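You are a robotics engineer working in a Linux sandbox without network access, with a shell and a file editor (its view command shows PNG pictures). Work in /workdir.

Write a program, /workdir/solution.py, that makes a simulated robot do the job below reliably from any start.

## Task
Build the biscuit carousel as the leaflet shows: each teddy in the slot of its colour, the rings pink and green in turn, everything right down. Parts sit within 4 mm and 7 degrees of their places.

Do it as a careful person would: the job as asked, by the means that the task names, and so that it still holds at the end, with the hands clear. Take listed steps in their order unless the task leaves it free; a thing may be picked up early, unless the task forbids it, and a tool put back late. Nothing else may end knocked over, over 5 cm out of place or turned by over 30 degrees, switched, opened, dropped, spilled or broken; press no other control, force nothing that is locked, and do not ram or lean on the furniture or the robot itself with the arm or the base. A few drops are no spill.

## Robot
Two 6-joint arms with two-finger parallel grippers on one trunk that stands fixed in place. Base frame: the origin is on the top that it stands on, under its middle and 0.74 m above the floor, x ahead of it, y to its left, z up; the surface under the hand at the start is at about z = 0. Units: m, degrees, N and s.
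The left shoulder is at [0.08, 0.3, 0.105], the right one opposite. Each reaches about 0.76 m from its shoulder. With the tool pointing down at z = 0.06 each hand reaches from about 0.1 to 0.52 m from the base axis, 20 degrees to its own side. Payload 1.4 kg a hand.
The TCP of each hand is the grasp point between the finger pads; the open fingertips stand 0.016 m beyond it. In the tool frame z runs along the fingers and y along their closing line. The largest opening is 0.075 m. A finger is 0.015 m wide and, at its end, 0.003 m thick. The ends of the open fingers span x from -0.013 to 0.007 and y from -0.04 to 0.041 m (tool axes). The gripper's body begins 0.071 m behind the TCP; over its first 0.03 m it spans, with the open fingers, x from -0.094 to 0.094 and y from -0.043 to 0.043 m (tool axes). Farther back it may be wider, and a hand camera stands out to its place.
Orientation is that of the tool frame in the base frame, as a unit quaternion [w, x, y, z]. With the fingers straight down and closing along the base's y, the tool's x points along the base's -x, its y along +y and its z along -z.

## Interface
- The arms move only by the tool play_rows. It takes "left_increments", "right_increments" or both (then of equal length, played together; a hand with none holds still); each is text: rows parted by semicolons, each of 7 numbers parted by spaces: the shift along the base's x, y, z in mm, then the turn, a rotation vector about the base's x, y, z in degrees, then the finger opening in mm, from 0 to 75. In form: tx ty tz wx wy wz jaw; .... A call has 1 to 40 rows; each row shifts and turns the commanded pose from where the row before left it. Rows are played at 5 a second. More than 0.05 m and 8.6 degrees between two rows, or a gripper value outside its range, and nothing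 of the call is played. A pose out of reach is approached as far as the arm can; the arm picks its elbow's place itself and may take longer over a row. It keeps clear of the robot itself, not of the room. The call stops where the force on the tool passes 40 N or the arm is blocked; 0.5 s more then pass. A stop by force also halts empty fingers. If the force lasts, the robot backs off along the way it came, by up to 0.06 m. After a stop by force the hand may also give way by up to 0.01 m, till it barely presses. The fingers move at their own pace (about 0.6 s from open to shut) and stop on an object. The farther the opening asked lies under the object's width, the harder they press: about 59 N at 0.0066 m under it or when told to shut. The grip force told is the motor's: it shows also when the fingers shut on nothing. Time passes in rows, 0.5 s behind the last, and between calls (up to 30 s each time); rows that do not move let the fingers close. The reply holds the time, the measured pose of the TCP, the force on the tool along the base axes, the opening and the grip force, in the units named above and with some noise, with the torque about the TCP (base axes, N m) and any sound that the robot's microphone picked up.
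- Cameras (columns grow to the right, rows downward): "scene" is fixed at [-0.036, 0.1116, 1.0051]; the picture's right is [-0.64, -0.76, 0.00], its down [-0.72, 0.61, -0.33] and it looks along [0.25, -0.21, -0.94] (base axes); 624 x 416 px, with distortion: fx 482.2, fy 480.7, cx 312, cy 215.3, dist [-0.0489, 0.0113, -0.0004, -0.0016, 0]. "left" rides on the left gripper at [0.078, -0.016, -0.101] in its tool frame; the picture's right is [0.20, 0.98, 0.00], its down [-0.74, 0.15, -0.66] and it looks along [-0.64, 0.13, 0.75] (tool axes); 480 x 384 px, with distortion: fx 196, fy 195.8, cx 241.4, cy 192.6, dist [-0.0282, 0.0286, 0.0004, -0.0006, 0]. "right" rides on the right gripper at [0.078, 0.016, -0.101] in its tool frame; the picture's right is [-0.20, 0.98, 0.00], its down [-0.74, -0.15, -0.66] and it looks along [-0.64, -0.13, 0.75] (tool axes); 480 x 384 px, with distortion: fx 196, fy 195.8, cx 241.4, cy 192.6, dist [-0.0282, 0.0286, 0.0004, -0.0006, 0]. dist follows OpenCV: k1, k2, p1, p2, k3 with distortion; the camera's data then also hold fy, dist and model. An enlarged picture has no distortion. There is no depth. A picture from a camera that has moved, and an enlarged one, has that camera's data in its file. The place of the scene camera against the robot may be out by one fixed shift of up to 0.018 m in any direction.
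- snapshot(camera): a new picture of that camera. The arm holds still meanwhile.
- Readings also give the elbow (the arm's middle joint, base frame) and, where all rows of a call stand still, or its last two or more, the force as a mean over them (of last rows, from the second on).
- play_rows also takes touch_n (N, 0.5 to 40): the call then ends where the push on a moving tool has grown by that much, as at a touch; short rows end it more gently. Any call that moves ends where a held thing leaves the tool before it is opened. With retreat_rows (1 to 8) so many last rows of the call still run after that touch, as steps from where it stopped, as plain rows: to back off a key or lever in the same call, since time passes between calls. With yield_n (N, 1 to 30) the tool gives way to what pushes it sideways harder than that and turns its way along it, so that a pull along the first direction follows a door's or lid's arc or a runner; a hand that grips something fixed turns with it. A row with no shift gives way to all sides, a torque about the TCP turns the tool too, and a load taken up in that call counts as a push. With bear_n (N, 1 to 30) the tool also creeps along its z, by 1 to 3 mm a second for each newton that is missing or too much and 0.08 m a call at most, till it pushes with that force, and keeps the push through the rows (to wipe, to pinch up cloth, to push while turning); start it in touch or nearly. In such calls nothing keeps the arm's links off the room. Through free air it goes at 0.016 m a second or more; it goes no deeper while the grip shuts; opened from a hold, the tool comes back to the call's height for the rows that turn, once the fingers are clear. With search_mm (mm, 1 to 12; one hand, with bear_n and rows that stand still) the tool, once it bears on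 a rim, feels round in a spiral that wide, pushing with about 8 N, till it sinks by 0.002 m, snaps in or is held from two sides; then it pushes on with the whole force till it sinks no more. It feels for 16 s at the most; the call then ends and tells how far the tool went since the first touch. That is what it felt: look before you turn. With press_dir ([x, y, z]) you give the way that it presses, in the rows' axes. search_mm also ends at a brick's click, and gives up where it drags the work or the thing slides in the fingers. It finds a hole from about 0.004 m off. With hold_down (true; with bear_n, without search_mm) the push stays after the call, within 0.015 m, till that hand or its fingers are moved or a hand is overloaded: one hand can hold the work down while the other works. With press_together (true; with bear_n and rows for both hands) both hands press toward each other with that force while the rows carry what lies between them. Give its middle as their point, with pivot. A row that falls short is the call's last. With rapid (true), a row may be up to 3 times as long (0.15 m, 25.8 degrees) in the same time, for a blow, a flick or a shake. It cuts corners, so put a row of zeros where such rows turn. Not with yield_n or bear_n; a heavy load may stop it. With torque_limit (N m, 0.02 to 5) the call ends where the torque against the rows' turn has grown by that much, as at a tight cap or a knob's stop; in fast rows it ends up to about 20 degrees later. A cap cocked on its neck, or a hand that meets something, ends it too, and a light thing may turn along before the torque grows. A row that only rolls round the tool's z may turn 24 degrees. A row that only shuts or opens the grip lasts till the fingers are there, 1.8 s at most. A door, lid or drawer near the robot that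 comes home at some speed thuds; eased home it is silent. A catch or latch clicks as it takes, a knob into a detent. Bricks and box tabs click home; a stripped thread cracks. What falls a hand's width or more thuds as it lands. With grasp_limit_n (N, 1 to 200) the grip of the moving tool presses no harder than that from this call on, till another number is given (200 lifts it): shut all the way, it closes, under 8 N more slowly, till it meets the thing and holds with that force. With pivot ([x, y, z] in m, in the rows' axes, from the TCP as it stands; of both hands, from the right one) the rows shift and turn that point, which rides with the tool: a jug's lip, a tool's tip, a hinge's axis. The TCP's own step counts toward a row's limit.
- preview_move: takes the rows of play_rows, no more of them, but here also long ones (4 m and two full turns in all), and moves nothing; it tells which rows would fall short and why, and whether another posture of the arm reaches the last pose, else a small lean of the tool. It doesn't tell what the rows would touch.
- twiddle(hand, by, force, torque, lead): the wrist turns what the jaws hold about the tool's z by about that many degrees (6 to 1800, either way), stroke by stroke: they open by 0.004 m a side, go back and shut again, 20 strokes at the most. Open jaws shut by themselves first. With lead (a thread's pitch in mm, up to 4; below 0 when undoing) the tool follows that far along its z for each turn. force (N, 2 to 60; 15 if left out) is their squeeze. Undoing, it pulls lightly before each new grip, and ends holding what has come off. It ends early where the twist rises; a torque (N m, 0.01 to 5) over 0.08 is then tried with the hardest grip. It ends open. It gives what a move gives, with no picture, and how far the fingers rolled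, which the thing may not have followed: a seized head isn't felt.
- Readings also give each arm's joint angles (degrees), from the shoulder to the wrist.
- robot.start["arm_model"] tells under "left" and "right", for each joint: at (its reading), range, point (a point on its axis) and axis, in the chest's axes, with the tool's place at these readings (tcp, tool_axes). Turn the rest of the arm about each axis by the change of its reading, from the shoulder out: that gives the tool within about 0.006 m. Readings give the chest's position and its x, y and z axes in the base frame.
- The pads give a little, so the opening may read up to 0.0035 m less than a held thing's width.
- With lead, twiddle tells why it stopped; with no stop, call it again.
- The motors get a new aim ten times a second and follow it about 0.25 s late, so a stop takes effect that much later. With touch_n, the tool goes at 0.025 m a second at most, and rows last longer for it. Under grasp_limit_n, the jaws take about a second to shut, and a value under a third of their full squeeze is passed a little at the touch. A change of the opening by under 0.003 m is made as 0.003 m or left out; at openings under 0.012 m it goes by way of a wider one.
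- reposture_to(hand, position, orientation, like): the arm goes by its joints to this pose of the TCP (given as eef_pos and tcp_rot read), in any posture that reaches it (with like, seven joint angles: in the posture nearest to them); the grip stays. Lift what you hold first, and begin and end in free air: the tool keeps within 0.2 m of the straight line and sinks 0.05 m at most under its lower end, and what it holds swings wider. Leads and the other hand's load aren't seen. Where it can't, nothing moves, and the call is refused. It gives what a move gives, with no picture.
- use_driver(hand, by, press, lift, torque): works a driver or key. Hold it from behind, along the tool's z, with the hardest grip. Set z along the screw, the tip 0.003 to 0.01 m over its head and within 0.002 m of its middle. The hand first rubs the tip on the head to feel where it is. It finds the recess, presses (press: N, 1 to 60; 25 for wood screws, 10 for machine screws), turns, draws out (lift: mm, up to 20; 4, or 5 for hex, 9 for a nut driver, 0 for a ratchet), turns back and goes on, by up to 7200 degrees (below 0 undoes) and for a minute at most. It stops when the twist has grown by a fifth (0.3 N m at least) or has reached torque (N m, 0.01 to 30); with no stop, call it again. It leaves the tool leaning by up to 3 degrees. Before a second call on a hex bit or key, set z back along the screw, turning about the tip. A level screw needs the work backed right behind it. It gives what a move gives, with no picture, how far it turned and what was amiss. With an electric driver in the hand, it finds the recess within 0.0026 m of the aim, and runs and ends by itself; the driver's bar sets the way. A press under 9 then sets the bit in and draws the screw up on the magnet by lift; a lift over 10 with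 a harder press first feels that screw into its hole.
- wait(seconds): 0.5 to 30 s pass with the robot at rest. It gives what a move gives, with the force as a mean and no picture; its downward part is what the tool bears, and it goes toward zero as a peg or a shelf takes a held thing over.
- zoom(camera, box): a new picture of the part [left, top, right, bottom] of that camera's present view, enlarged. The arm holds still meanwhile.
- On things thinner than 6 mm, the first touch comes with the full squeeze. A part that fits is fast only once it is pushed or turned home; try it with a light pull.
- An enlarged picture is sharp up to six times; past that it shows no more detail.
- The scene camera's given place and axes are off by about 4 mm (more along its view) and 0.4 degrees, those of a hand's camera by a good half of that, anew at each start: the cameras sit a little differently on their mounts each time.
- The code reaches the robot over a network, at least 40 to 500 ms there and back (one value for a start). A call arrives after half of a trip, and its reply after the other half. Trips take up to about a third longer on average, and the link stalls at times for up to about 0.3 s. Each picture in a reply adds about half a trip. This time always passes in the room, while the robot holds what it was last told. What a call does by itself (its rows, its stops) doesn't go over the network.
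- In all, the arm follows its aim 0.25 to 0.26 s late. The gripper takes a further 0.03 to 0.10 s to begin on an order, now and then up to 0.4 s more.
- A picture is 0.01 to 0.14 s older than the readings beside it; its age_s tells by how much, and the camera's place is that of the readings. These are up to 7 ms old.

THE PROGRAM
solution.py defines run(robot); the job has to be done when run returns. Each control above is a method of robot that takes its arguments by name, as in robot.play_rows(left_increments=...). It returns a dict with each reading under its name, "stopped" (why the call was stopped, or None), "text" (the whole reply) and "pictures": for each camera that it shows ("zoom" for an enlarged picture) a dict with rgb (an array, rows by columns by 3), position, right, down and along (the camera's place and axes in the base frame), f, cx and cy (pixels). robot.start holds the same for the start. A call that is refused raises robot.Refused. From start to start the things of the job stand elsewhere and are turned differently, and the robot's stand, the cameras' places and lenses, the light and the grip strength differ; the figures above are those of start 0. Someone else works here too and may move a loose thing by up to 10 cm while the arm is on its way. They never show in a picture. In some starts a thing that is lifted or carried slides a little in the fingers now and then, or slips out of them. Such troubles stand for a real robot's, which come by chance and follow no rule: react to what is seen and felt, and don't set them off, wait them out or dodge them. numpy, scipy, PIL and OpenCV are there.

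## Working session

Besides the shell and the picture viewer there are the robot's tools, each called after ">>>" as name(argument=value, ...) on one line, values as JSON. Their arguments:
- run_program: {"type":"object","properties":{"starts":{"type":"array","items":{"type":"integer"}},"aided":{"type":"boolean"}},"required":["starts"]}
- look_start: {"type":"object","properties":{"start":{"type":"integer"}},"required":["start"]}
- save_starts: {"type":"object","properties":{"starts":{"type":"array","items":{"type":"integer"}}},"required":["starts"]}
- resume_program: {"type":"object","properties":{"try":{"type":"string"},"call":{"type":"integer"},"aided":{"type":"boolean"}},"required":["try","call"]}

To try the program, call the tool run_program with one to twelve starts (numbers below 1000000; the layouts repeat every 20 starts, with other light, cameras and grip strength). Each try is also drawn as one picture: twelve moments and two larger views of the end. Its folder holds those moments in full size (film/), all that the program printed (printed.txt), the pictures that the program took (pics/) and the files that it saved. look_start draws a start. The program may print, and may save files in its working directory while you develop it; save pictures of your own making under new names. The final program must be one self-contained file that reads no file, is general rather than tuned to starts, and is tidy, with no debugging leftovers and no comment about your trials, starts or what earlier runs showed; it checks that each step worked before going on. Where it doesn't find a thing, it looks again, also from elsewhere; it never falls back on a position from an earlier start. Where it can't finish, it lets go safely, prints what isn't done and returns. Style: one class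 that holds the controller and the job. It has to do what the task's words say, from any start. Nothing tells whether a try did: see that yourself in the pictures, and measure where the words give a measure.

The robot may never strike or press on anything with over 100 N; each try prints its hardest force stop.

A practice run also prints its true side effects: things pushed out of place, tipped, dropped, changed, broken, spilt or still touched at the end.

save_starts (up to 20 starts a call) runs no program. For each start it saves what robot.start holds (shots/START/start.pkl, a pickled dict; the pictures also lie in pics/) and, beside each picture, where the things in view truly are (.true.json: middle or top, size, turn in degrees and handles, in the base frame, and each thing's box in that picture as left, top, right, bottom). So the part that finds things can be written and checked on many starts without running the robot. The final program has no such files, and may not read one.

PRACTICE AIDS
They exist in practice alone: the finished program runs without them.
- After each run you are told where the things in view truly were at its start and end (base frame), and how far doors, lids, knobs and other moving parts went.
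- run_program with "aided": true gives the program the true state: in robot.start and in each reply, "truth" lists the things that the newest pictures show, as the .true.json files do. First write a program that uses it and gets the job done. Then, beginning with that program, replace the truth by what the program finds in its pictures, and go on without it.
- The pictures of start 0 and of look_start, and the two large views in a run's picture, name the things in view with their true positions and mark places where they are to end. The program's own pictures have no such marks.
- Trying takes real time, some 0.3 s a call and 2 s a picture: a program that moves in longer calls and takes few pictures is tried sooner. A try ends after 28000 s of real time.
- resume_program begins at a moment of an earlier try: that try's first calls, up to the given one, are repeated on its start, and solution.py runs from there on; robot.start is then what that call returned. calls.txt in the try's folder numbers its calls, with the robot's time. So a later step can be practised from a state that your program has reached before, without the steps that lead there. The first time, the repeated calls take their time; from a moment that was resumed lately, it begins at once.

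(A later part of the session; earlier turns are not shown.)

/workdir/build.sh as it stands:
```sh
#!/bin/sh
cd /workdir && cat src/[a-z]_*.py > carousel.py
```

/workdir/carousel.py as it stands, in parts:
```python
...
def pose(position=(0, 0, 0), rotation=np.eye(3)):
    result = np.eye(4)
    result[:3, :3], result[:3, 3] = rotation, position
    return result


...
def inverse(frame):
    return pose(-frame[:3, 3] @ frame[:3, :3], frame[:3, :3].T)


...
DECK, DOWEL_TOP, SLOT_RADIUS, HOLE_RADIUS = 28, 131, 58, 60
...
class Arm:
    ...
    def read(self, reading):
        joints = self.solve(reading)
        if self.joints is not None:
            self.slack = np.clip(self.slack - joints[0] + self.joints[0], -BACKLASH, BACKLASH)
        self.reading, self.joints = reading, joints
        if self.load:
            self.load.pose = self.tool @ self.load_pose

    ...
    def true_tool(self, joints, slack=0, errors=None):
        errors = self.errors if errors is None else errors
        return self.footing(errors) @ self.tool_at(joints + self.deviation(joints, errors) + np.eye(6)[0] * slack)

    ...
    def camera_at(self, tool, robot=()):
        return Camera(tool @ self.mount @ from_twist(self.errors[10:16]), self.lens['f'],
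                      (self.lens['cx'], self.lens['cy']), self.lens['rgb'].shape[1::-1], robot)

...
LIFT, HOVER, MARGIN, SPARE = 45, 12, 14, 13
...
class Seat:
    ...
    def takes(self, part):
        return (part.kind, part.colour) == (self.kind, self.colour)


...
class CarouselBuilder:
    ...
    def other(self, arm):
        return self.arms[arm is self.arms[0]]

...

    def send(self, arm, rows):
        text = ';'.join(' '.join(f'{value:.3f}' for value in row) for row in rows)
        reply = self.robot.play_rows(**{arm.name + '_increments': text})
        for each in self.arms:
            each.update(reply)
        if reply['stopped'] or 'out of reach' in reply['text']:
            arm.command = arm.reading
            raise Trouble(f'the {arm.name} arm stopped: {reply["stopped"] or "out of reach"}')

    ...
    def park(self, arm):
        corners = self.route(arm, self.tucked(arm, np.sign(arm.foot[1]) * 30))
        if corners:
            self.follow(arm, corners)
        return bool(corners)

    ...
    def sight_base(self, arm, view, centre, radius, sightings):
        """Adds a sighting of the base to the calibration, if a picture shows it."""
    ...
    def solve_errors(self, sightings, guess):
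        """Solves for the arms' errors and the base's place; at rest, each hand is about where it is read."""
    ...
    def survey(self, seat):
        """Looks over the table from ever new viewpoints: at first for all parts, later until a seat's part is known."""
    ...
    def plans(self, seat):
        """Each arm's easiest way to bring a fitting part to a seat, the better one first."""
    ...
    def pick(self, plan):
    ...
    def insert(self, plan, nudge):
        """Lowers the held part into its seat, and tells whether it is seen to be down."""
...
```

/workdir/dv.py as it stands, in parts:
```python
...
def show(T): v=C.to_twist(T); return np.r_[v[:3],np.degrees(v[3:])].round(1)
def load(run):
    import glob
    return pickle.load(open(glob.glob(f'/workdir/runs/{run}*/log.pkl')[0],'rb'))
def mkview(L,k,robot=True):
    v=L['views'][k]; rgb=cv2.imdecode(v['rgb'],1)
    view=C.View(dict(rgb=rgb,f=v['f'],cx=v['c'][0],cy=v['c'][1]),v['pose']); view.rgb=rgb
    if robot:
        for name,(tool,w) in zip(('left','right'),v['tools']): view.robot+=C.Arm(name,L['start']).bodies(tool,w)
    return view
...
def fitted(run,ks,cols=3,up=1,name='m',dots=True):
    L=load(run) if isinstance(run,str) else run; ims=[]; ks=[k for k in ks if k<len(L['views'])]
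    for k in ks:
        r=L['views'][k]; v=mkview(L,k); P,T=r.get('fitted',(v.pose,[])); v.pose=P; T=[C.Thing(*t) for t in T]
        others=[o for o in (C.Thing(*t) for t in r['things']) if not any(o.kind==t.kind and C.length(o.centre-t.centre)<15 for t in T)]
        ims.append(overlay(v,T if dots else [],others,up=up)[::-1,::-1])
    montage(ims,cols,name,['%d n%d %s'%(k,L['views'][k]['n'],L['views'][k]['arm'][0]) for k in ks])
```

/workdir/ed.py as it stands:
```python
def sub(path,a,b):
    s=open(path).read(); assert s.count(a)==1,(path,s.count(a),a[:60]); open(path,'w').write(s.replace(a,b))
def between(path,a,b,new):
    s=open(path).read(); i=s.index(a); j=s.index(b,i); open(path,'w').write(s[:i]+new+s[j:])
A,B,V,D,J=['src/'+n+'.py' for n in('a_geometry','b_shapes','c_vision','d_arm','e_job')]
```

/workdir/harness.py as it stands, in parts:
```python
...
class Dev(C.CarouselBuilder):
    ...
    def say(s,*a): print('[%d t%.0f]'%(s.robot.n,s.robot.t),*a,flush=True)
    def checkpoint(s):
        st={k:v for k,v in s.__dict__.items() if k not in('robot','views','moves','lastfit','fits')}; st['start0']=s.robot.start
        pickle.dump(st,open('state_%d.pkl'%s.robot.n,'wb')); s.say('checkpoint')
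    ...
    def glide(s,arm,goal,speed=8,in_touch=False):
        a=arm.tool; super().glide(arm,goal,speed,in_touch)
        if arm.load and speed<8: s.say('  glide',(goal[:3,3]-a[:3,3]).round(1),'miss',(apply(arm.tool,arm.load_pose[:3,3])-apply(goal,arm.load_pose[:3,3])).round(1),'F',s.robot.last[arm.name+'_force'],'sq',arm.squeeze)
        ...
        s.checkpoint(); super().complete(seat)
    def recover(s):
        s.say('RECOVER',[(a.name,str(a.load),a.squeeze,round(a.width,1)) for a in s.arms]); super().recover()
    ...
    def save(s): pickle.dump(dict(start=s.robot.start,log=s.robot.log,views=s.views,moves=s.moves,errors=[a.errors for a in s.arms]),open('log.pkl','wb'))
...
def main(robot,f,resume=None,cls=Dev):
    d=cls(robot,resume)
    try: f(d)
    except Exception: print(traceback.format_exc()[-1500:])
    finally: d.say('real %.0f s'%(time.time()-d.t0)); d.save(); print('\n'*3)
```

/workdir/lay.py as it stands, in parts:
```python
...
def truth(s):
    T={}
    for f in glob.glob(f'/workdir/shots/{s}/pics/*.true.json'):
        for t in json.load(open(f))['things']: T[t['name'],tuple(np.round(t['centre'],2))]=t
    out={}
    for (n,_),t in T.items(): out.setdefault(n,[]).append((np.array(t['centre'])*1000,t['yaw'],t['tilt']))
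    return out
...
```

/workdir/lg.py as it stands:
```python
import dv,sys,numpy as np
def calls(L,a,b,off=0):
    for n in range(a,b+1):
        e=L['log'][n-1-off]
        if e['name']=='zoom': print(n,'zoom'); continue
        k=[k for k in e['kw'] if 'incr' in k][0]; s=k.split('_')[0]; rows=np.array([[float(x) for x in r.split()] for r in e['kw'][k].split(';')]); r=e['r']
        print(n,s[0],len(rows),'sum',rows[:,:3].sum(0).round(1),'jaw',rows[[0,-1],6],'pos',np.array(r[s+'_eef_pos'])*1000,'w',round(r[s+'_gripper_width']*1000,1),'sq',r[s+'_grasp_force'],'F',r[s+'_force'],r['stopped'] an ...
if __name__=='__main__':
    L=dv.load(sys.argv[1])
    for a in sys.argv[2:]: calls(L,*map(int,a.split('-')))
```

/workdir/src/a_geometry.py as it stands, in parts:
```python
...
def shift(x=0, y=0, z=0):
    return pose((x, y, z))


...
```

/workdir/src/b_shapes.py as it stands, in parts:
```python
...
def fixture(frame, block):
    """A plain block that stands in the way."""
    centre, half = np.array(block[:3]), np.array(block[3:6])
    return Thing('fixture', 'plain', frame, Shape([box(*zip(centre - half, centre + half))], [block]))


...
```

View /workdir/v/m.png

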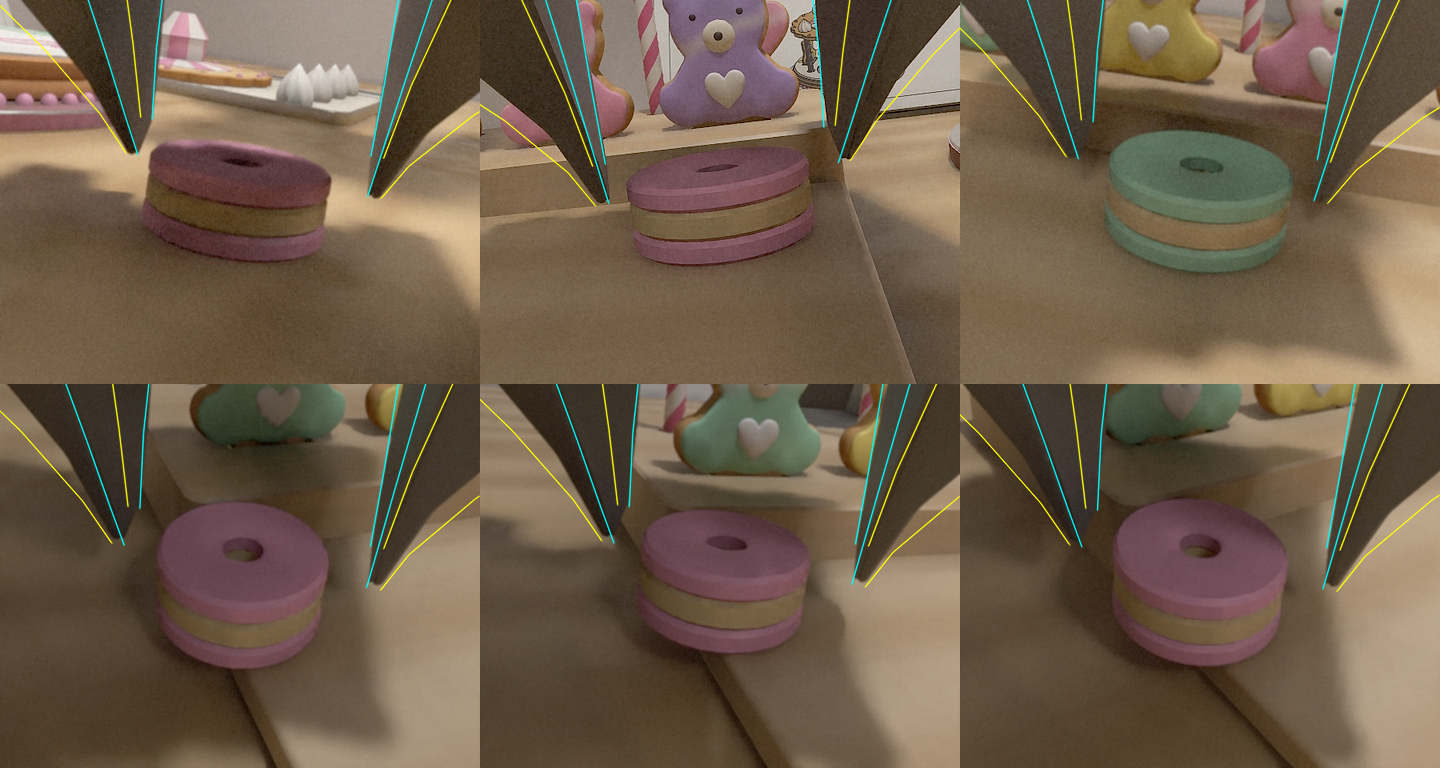

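```bash
cd /workdir; export OMP_NUM_THREADS=1 OPENBLAS_NUM_THREADS=1
python3 - <<'E'
from ed import *
sub('harness.py',"""    d=cls(robot,resume)
    try: f(d)
    except Exception: print(traceback.format_exc()[-1500:])
    finally: d.say('real %.0f s'%(time.time()-d.t0)); d.save(); print('\\n'*3)""","""    import sys,contextlib
    with open('dev.txt','w') as out, contextlib.redirect_stdout(out):
        d=cls(robot,resume)
        try: f(d)
        except Exception: print(traceback.format_exc()[-1500:])
        finally: d.say('real %.0f s'%(time.time()-d.t0)); d.save()
    print('placed',sum(bool(s.part) for s in d.seats),'retries',open('dev.txt').read().count('Trying again'),'real %.0f'%(time.time()-d.t0))""")
sub(J,"    def send(self, arm, rows):","    def send(self, arm, rows, **options):")
sub(J,"**{arm.name + '_increments': text})","**{arm.name + '_increments': text}, **options)")
E
./build.sh; ls runs/028_start3/*.pkl runs/028_start2/*.pkl; cat > solution.py <<'E'
import sys; sys.path.insert(0,'/workdir')
from harness import *
class Done(Exception): pass
class X(Dev):
    def jaw(s,arm,*o,**k):
        arm.opening=o[-1]
        try: s.send(arm,[(0,0,0,0,0,0,x) for x in o],**k); st=''
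        except Trouble: st='!'
        return '%s:%.1f/%.1f%s'%(k.get('grasp_limit_n',round(o[-1],1)),arm.width,arm.squeeze,st)
    def grip(s,arm,part,width):
        out=[]; w=width+(1.5 if part.kind!='meringue' else 0)
        if s.mode=='steps':
            for k in range(12):
                out.append(s.jaw(arm,*[arm.width+3.5]*min(k,1),max(w-0.7*k,0)))
                if arm.squeeze>2.5: break
        else: out.append(s.jaw(arm,w+2))
        out.append('|')
        for n in s.limits:
            out.append(s.jaw(arm,0,grasp_limit_n=n))
        s.jaw(arm,width+SPARE,grasp_limit_n=200); s.say('GRIP',part.kind,s.mode,*out); raise Done
def go(d):
    big=[10,14,18,22,26,30,35,42,50]
    for kind,mode,limits in [('ring','steps',big),('ring','near',[12,12,18,22,26,30,35]),('ring','near',[7,7,12,18,22,26,30,35]),('meringue','steps',[4,4,6,8,10,12,14,16,19]),('meringue','steps',[6,6,6]),('meringue','near',[5,5,5]),('teddy','near',big),('pole','near',big),('heart','near',big),('roof','near',big)]:
        d.mode,d.limits=mode,limits; part=[p for p in d.loose if p.kind==kind][0]
        seat=[s for s in d.seats if s.takes(part)][0]
        try:
            p=d.plans(seat)[0]; d.park(d.other(p.arm)); d.pick(p)
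        except Done:
            d.glide(p.arm,shift(z=70)@p.arm.tool); d.loose.remove(p.part); d.racks.append(fixture(p.part.pose,p.part.shape.blocks[-1]))
        except (Trouble,IndexError) as e: print(kind,e); d.recover()
def run(robot): main(robot,go,('028_start3',89),X)
E
```

```text
runs/028_start2/log.pkl
runs/028_start2/state_126.pkl
runs/028_start2/state_157.pkl
runs/028_start2/state_184.pkl
runs/028_start2/state_212.pkl
runs/028_start2/state_245.pkl
runs/028_start2/state_48.pkl
runs/028_start3/log.pkl
runs/028_start3/state_142.pkl
runs/028_start3/state_172.pkl
runs/028_start3/state_202.pkl
runs/028_start3/state_232.pkl
runs/028_start3/state_45.pkl
```

>>> resume_program(try="028_start3", call=89, aided=true)

```text
start 3: the program crashed; ended at 236 s after 0 calls; force stops 0; side effects: none; picture: runs/029_start3/film.png
truly, at the start (base frame, m): carousel base middle [0.301, -0.105, 0.065], turned -84.0 degrees; carousel teddy middle [0.348, 0.131, 0.042], turned -89.0 degrees; striped sugar pole middle [0.412, 0.257, 0.067], turned -89.0 degrees; meringue middle [0.22, -0.271, 0.017], turned -90.0 degrees; carousel teddy middle [0.347, 0.251, 0.042], turned -89.0 degrees; striped sugar pole middle [0.412, 0.209, 0.067], turned -89.0 degrees; meringue middle [0.22, -0.321, 0.017], turned -90.0 degrees; carousel teddy middle [0.348, 0.071, 0.042], turned -89.0 degrees; striped sugar pole middle [0.412, 0.161, 0.067], turned -89.0 degrees; carousel teddy middle [0.347, 0.191, 0.042], turned -89.0 degrees; striped sugar pole middle [0.413, 0.113, 0.067], turned -89.0 degrees; ring biscuit middle [0.291, 0.27, 0.016], turned -26.0 degrees; ring biscuit middle [0.277, 0.16, 0.016], turned -89.0 degrees; ring biscuit middle [0.261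, 0.045, 0.016], turned -7.0 degrees; ring biscuit middle [0.188, 0.207, 0.016], turned -46.0 degrees; ring biscuit middle [0.149, 0.054, 0.008], turned -37.0 degrees
truly, at the end (base frame, m): carousel base middle [0.301, -0.105, 0.065], turned -84.0 degrees; carousel teddy middle [0.348, 0.131, 0.042], turned -89.0 degrees; striped sugar pole middle [0.412, 0.257, 0.067], turned -89.0 degrees; carousel teddy middle [0.347, 0.251, 0.042], turned -89.0 degrees; striped sugar pole middle [0.412, 0.209, 0.067], turned -89.0 degrees; meringue middle [0.22, -0.321, 0.017], turned -90.0 degrees; carousel teddy middle [0.348, 0.071, 0.042], turned -89.0 degrees; striped sugar pole middle [0.412, 0.161, 0.067], turned -89.0 degrees; meringue middle [0.22, -0.371, 0.017], turned -90.0 degrees; carousel teddy middle [0.347, 0.191, 0.042], turned -89.0 degrees; striped sugar pole middle [0.413, 0.113, 0.067], turned -89.0 degrees; meringue middle [0.22, -0.421, 0.017], turned -90.0 degrees; ring biscuit middle [0.291, 0.27, 0.016], turned -26.0 degrees; ring biscuit middle [0.277, 0.16, 0.016], turned -89.0 degrees; ring biscuit middle [0.261, 0.045, 0.016], turned -7.0 degrees; ring biscuit middle [0.149, 0.054, 0.008], turned -37.0 degrees
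Traceback (most recent call last):
  File "solution.py", line 31, in run
    def run(robot): main(robot,go,('028_start3',89),X)
                    ~~~~^^^^^^^^^^^^^^^^^^^^^^^^^^^^^^
  File "/workdir/harness.py", line 102, in main
    d=cls(robot,resume)
  File "/workdir/harness.py", line 24, in __init__
    st=pickle.load(open(glob.glob('/workdir/runs/%s*/state_%d.pkl'%resume)[0],'rb')); start=st.pop('start0'); s.__dict__.update(st); s.robot=Logged(robot); s.robot.n=resume[1]; s.robot.start=start
                        ~~~~~~~~~~~~~~~~~~~~~~~~~~~~~~~~~~~~~~~~~~~~~~~~~~^^^
IndexError: list index out of range
```

```bash
cd /workdir; sed -i "s/('028_start3',89)/('028_start3',45)/; s/^    big=\[/    d.survey(d.seats[0]); d.checkpoint(); big=[/" solution.py; python3 - <<'E'
from ed import *
sub('harness.py',"    def recover(s):","    def survey(s,seat):\n        n=s.robot.n; super().survey(seat)\n        if s.robot.n>n+10: s.checkpoint()\n    def recover(s):")
E
sed -i "s/ d.checkpoint(); big/ big/" solution.py
```

```text
(no output)
```

>>> resume_program(try="028_start3", call=45, aided=true)

```text
start 3: the program ran to its end; ended at 650 s after 259 calls; force stops 0; side effects: cr teddy2 broken; cr kiss2 broken; cr kiss3 broken; cr ring0 broken; cr ring4 broken; cr roof broken; picture: runs/030_start3/film.png
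truly, at the start (base frame, m): carousel base middle [0.301, -0.105, 0.065], turned -84.0 degrees; carousel teddy middle [0.348, 0.131, 0.042], turned -89.0 degrees; striped sugar pole middle [0.412, 0.257, 0.067], turned -89.0 degrees; meringue middle [0.22, -0.271, 0.017], turned -90.0 degrees; carousel teddy middle [0.347, 0.251, 0.042], turned -89.0 degrees; striped sugar pole middle [0.412, 0.209, 0.067], turned -89.0 degrees; meringue middle [0.22, -0.321, 0.017], turned -90.0 degrees; carousel teddy middle [0.348, 0.071, 0.042], turned -89.0 degrees; striped sugar pole middle [0.412, 0.161, 0.067], turned -89.0 degrees; carousel teddy middle [0.347, 0.191, 0.042], turned -89.0 degrees; striped sugar pole middle [0.413, 0.113, 0.067], turned -89.0 degrees; ring biscuit middle [0.291, 0.27, 0.016], turned -26.0 degrees; ring biscuit middle [0.277, 0.16, 0.016], turned -89.0 degrees; ring biscuit middle [0.261, 0.045, 0.016], turned -7.0 degrees; ring biscuit middle [0.188, 0.207, 0.016], turned -46.0 degrees; ring biscuit middle [0.149, 0.054, 0.008], turned -37.0 degrees
truly, at the end (base frame, m): carousel base middle [0.301, -0.105, 0.065], turned -84.0 degrees; carousel teddy middle [0.348, 0.131, 0.042], turned -89.0 degrees; striped sugar pole middle [0.412, 0.257, 0.067], turned -89.0 degrees; meringue middle [0.218, -0.272, 0.017], turned -90.0 degrees; carousel teddy middle [0.347, 0.251, 0.042], turned -89.0 degrees; striped sugar pole middle [0.412, 0.209, 0.067], turned -89.0 degrees; meringue middle [0.22, -0.322, 0.017], turned -89.0 degrees; carousel teddy middle [0.348, 0.071, 0.042], turned -89.0 degrees; striped sugar pole middle [0.413, 0.161, 0.067], turned -89.0 degrees; meringue middle [0.221, -0.372, 0.017], turned -90.0 degrees; carousel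 teddy middle [0.347, 0.191, 0.042], turned -89.0 degrees; striped sugar pole middle [0.413, 0.113, 0.067], turned -89.0 degrees; meringue middle [0.219, -0.422, 0.017], turned -90.0 degrees; ring biscuit middle [0.291, 0.269, 0.016], turned -26.0 degrees; ring biscuit middle [0.278, 0.16, 0.016], turned -89.0 degrees; ring biscuit middle [0.258, 0.043, 0.016], turned -8.0 degrees
placed 0 retries 0 real 537
```

```bash
cd /workdir; grep -v "locate\|stock" runs/030_start3/dev.txt | cut -c1-330
```

```text
[87 t228] checkpoint
[115 t290] GRIP ring steps 43.5:43.9/0.0 42.8:43.0/0.0 42.1:42.0/0.0 41.4:40.9/0.0 40.7:40.9/0.1 40.0:39.9/0.0 39.3:39.4/3.3 | 10:38.9/8.8 14:38.5/14.5 18:38.5/14.8 22:38.2/20.7 26:37.2/22.6 30:35.8/26.3 35:34.3/30.3 42:31.8/34.3 50:29.5/39.5
[138 t338] GRIP ring near 45.5:46.0/0.0 | 12:41.4/7.8 12:41.4/8.1 18:40.8/16.0 22:40.5/20.5 26:39.4/23.3 30:38.2/25.3 35:36.2/29.4
[159 t379] GRIP ring near 45.5:45.1/0.0 | 7:41.3/6.9 7:41.3/7.2 12:40.9/9.7 18:40.6/14.5 22:40.4/20.5 26:39.4/23.8 30:38.5/26.2 35:36.9/29.2
   STOPPED stopped in row 1 (right hand): the held thing left the tool; the commanded pose is now the measured one
[181 t418] GRIP meringue steps 22.7:22.9/2.9 | 4:22.9/2.8 4:22.9/3.3 6:20.6/12.0! 8:18.1/5.4 10:18.1/5.6 12:17.8/9.8 14:17.3/13.1 16:17.3/13.4 19:16.5/14.7
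[197 t447] GRIP meringue steps 22.7:22.9/3.0 | 6:19.6/4.3 6:19.8/4.3 6:19.8/4.7
[213 t475] GRIP meringue near 24.7:24.9/0.7 | 5:22.2/7.3 5:22.2/7.3 5:22.2/7.5
[235 t515] GRIP teddy near 13.5:13.2/0.0 | 10:9.7/7.7 14:9.3/14.2 18:9.3/14.5 22:9.2/21.4 26:9.2/21.7 30:9.0/26.8 35:8.5/30.2 42:6.7/55.5 50:5.8/55.8
[257 t562] GRIP pole near 12.5:12.9/0.0 | 10:7.9/38.1 14:7.9/37.3 18:7.9/37.7 22:7.9/37.6 26:7.9/38.2 30:7.9/37.7 35:7.9/38.1 42:7.9/44.6 50:7.9/45.4
[281 t605] GRIP heart near 12.0:11.7/0.0 | 10:9.0/9.2 14:9.0/9.2 18:7.3/30.0 22:7.3/29.5 26:7.3/29.5 30:7.3/30.1 35:6.1/42.3 42:6.0/40.4 50:5.8/40.8
[303 t647] GRIP roof near 46.0:45.9/0.0 | 10:41.8/10.2 14:41.8/10.3 18:41.5/14.3 22:41.1/20.1 26:40.2/23.1 30:39.1/25.7 35:37.8/32.3 42:35.5/35.5 50:33.6/42.4
[304 t650] real 537 s
```

```bash
cd /workdir; export OMP_NUM_THREADS=1 OPENBLAS_NUM_THREADS=1
grep -v "checkpoint\|stock v[0-9]*$" runs/028_start1/printed.txt | sed 's/  */ /g' | cut -c1-200 | sed -n '1,3p;9,24p'; python3 lg.py 028_start1 112-121 | sed 's/  */ /g'; grep -A3 "held width" runs/028_start3/printed.txt | grep "held\|sight" | sed 's/  */ /g' | cut -c1-100 | head -12; python3 - <<'E'
import dv
L=dv.load('028_start1'); dv.fitted(L,[58,59,60,61,62,63],3)
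E
```

```text
[45 t150] CAL [ 372.5 -106.4 0. 0. 0. -1.2] TRUE [ 368. -104. 65.] yaw -92.0 tilt 0 
 [ 0.4 -0.1 -0.9 0.2 -0.3 2.1] [ 2. -4. -2.] 
 [ 0.5 -0.9 3.5 1.9 -0. -2. ] [27. -0. 8.]
[81 t204] stock v45 NO meringue 0.75 0.66 [ 273. -267.] e7;
[89 t222] stock v48 NO ring 0.74 0.26 [175. 254.] e4; NO meringue 0.61 0.46 [-56. 322.] e668; NO meringue 0.6 0.51 [-58. 331.] e677;
[96 t241] PLAN pink ring right cost 13 tilt 45 width 42 short 8 posts 3
[100 t257] locate v55 ring like 0.98 [240.7 89.1 15.5] moved [-4.4 -7.7 -0.6 0.4 0.1 -0. ] TRUE [241. 100. 16.] yaw -99.0 tilt 0
[102 t261] locate v56 ring like 0.96 [238. 90.1 15.6] moved [-2.7 1. 0.2 -0. 0. -0. ] TRUE [241. 100. 16.] yaw -99.0 tilt 0
[105 t265] locate v57 ring like 0.89 [237.7 90.7 16.5] moved [-0.3 0.6 0.9 -0. 0.1 -0. ] TRUE [241. 100. 16.] yaw -99.0 tilt 0
[108 t269] held width 41.2 force 10.9 steps 2
[112 t275] sight v58 ring 0.57/268 0.84/248; part [ 0. -1.7 2.1 -0. 5.7 0.7] base [-2.8 3.3 -5.1 0.2 0.2 -0. ] TRUE [331. 73. 16.] yaw -90.0 tilt 0
[112 t275] above [ 3. -3.6 123.7]
[113 t278] glide [ -4.3 3. -14.5] miss [ 0.1 0.2 -0. ] F [2.1, 0.4, -0.4] sq 11.8
[115 t278] sight v60 ring 0.66/269 0.85/261; part [ 1.6 -0.4 -1.1 0.4 2.1 -0.2] base [-2.3 1.6 -5.4 0.4 -0.1 -0.3] TRUE [331. 73. 16.] yaw -90.0 tilt 0
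[115 t278] above [ -2. 0.5 109.6]
[116 t281] glide [ 1.4 -0.9 -3. ] miss [ 1.5 -0.2 2. ] F [1.2, 0.8, 0.8] sq 11.3
[117 t283] glide [-1.4 0.2 -2. ] miss [-1.1 1. -1.5] F [0.3, 0.1, 0.4] sq 12.0
[118 t284] glide [ 1.1 -0.9 1.4] miss [-0.3 -0.8 0.1] F [0.3, -0.2, -1.7] sq 11.2
 STOPPED stopped in row 6 (right hand): the held thing left the tool; the commanded pose is now the measured one
112 zoom
113 r 6 sum [ -6.4 5.4 -11.3] jaw [39.52 39.52] pos [355.1 -92.6 175. ] w 41.2 sq 11.8 F [2.1, 0.4, -0.4] 
114 zoom
115 zoom
116 r 5 sum [ 3. -4.8 -2.1] jaw [39.52 39.52] pos [357.6 -95.9 174.7] w 41.2 sq 11.3 F [1.2, 0.8, 0.8] 
117 r 2 sum [-4.9 5.4 -2.3] jaw [39.52 39.52] pos [354. -92.8 171.2] w 41.2 sq 12.0 F [0.3, 0.1, 0.4] 
118 r 2 sum [ 5.1 -6.2 7.7] jaw [39.52 39.52] pos [355.9 -96.2 172.7] w 41.2 sq 11.2 F [0.3, -0.2, -1.7] 
119 r 6 sum [ 0.1 2.4 -31.2] jaw [39.52 39.52] pos [358.1 -94.8 155.9] w 39.4 sq 2.1 F [-1.4, -0.2, 2.9] stopped in row 6 (right hand): the held thing left the tool;
120 l 1 sum [0. 0. 0.] jaw [75. 75.] pos [385.9 113.3 254.6] w 75.1 sq 0.0 F [-1.0, 0.8, -0.4] 
121 r 4 sum [-0.3 -2.3 26.9] jaw [39.52 39.52] pos [356.6 -96.5 175.4] w 39.4 sq 2.1 F [1.0, 0.5, -0.9] 
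[125 t328] held width 41.3 force 10.0 steps 2
[129 t335] sight v63 ring 0.60/285 0.83/257; part [ 1.1 1.4 2.2 0.8 7.3 -0. ] base [-0.3 -1.6 -4.4 0
[155 t399] held width 39.8 force 11.9 steps 1
[160 t412] sight v74 ring 0.65/270 0.83/294; part [ 0.2 -0.3 -1. -0.9 0.3 0.1] base [ 1.1 0.3 -0.2 -
[186 t464] held width 38.9 force 10.2 steps 5
[190 t471] sight v85 ring 0.71/260 0.81/288; part [-0.4 -0.1 -0.1 -1. -0. 0.4] base [ 0.2 0.6 -0.1 -
[215 t521] held width 41.3 force 11.7 steps 2
[219 t529] sight v96 ring 0.68/269 0.73/201; part [ 0.7 0.1 -1.9 -0.2 -0.4 0.4] base [-1.8 1. -2.4 0
```

View /workdir/v/m.png

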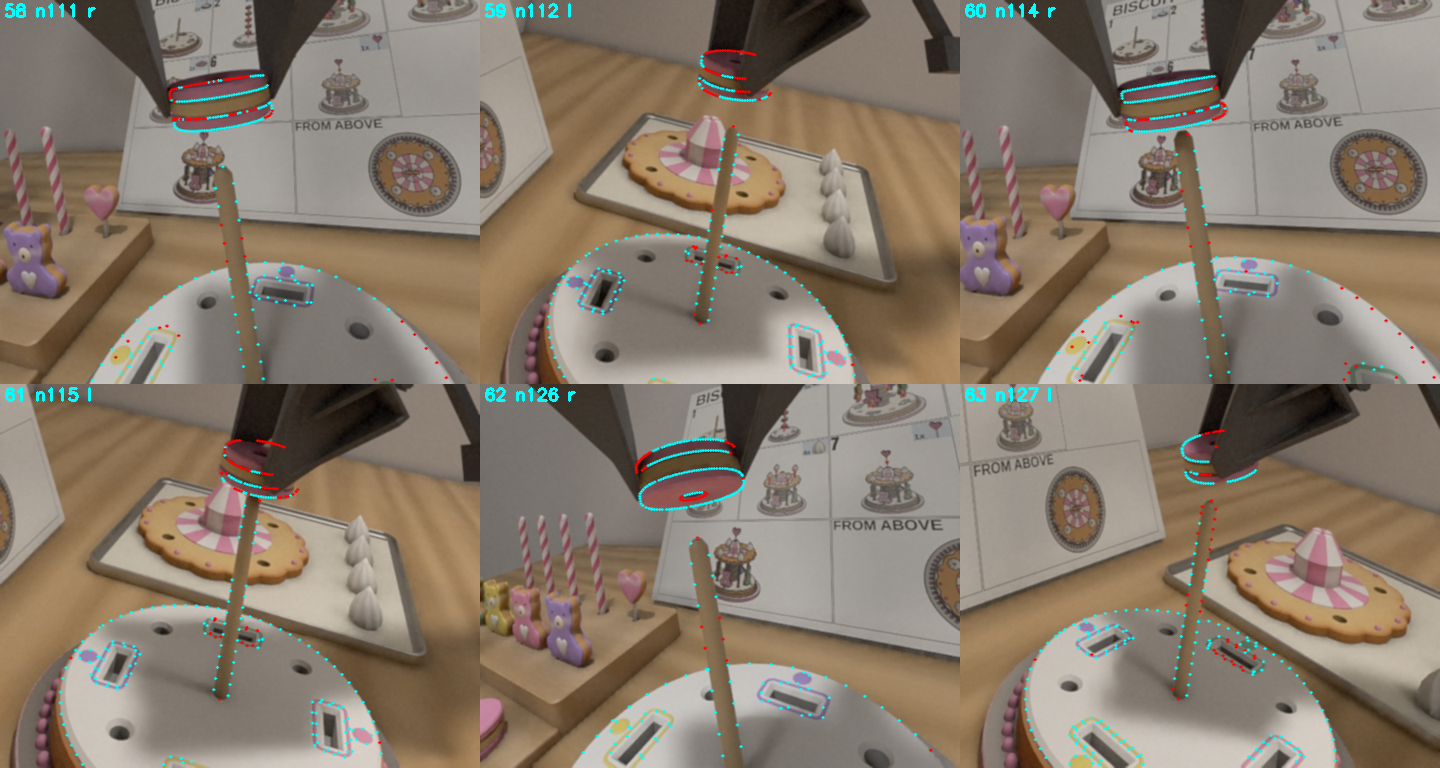

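```bash
cd /workdir; export OMP_NUM_THREADS=1 OPENBLAS_NUM_THREADS=1; grep "PLAN\|Trying\|INSPECT\|CAL\|teddy like\|held" runs/028_start2/printed.txt | sed 's/  */ /g' | cut -c1-130 | tail -26; python3 - <<'E'
import dv
L=dv.load('028_start2'); dv.fitted(L,[135,136,141,142,143,144],3)
E
cat > an15.py <<'E'
import sys,pickle,numpy as np,dv,lay
from carousel import *
def get(run):
    L=dv.load(run); d=CarouselBuilder(type('R',(),dict(start=L['start']))); S=[]
    class No(Exception): pass
    def look(*a): raise No
    d.look=look
    for k,r in enumerate(L['views']):
        if r['radius'] not in (260,130,100,95): break
        arm=d.arms[r['arm']=='right']; arm.joints,arm.slack=r['joints'],r['slack']; v=dv.mkview(L,k); v.pose=arm.camera_at(arm.tool).pose
        try: d.sight_base(arm,v,r['centre'] if d.base is None else d.base.foot,300 if d.base is None else 130,S)
        except No: pass
    return d,S
if __name__=='__main__':
  for run in sys.argv[1:]:
    d,S=get(run); print(run,dv.show(d.base.pose),lay.truth(int(run.split('start')[1])%20)['carousel base'][0][:2])
    for a,q,sl,ic,f,w in S: print(a.name[0],np.degrees(q).round(),dv.show(inverse(d.base.pose@shift(z=DECK))@a.camera_at(a.true_tool(q,sl)).pose@ic@shift(z=DECK)))
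    d.solve_errors(S,d.base.pose); print(dv.show(d.base.pose))
E
python3 an15.py 028_start1 | sed 's/  */ /g'
```

```text
[157 t323] INSPECT [0.7 0.7]
[157 t323] PLAN pink ring right cost 9 tilt 24 width 42 short 0 posts 3
[168 t343] held width 41.3 force 9.5 steps 2
[184 t369] INSPECT [0.8 0.1]
[184 t369] PLAN green ring right cost 9 tilt 24 width 42 short 0 posts 2
[196 t390] held width 41.5 force 10.5 steps 2
[212 t410] INSPECT [0.7 0.4]
[212 t410] PLAN pink ring right cost 11 tilt 35 width 42 short 0 posts 0
[226 t434] held width 40.8 force 14.2 steps 3
[245 t456] INSPECT [1.1 0.8]
[245 t456] PLAN purple teddy right cost 13 tilt 24 width 36 short 0 posts 3
[249 t466] locate v114 teddy like 0.57 [402.5 -91.9 39.1] moved [11.5 4.7 -0.4 -0.8 1.5 -1.1] TRUE [401. -94. 42.] yaw -91.0 tilt 
[251 t469] locate v115 teddy like 0.58 [403.9 -94.2 38.2] moved [-2.1 -1.4 -0.9 0. -0.2 0.4] TRUE [401. -94. 42.] yaw -91.0 tilt 0
[254 t472] locate v116 teddy like 0.56 [403.7 -94.5 38.1] moved [-0.5 0.2 -0.1 -0.1 0.3 -0.2] TRUE [401. -94. 42.] yaw -91.0 tilt 
[256 t475] held width 36.2 force 12.2 steps 1
Trying again: the purple teddy is not to be seen in the fingers.
[272 t496] PLAN purple teddy right cost 7 tilt 24 width 36 short 0 posts 3
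Trying again: the purple teddy is not to be seen in the fingers.
[283 t515] PLAN purple teddy right cost 11 tilt 26 width 36 short 0 posts 3
Trying again: the purple teddy is not to be seen in the fingers.
[299 t538] PLAN purple teddy right cost 15 tilt 25 width 36 short 0 posts 3
Trying again: the purple teddy is not to be seen in the fingers.
[310 t558] PLAN purple teddy right cost 22 tilt 33 width 36 short 0 posts 3
Trying again: the purple teddy is not to be seen in the fingers.
[326 t581] PLAN purple teddy right cost 29 tilt 34 width 36 short 0 posts 3
Trying again: the purple teddy is not to be seen in the fingers.
028_start1 [ 372.5 -106.4 0. 0. 0. -1.2] (array([ 368., -104., 65.]), -92.0)
r [36. 10. 77. 80. 1. 6.] [-4.8 2.1 0.5 0.1 0.5 0.3]
l [-53. 7. 77. 64. -3. -7.] [ 0.6 0.3 -0.8 0. 0. 0.1]
l [-42. -12. 108. 46. 21. 103.] [-0.5 -0.3 0.2 -0. -0.1 -0.1]
l [ 7. -50. 127. 71. 50. -29.] [-0.8 0. -1.3 0. 0.4 -0. ]
l [-96. -51. 123. 63. -38. 41.] [-0.4 0. -0.4 0.2 -0. -0. ]
l [ -56. 1. 70. 83. -6. -108.] [-0.1 -0.6 0.4 -0.1 -0.2 -0.1]
l [-12. 13. 72. 82. 47. 71.] [-0.5 0.2 -0.2 -0. 0. -0. ]
l [-67. 19. 60. 76. -13. 60.] [ 0.7 0.7 -0.3 0.1 -0.1 0.1]
l [-19. -33. 103. 70. 30. 27.] [ 0.1 -0.3 1.9 -0.1 -0.1 0. ]
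l [-26. -20. 105. 59. 23. -57.] [ 0.7 0.1 0.3 -0. 0. 0.1]
r [31. 6. 82. 69. 1. 3.] [-4.6 2.3 -0.1 0.2 0.4 0.4]
r [ 17. -49. 108. 79. -17. -100.] [ 1.8 3.1 -0.9 -0.7 0.1 0.5]
r [ 80. -21. 111. 75. 46. 78.] [-5.4 2.9 -0.3 0.3 -0.2 0.6]
r [-14. -52. 112. 85. -29. 45.] [ 5.9 -0.8 3.1 0.3 -0.7 0.2]
r [ 69. -39. 120. 60. 26. -47.] [-4.5 5.4 -1.3 -0.1 -0. 0.3]
r [ -1. -44. 123. 58. -32. -33.] [-1. 1.6 -1. 0.2 -0.3 0.6]
r [ 57. -58. 114. 76. 21. 23.] [ 13.2 -17.6 -4. -0.6 0.7 -3.8]
r [ 27. -32. 108. 71. 1. 97.] [ 1.5 2.2 1.4 0.1 -1.2 0.2]
[ 372.5 -106.4 0. 0. 0. -1.2]
```

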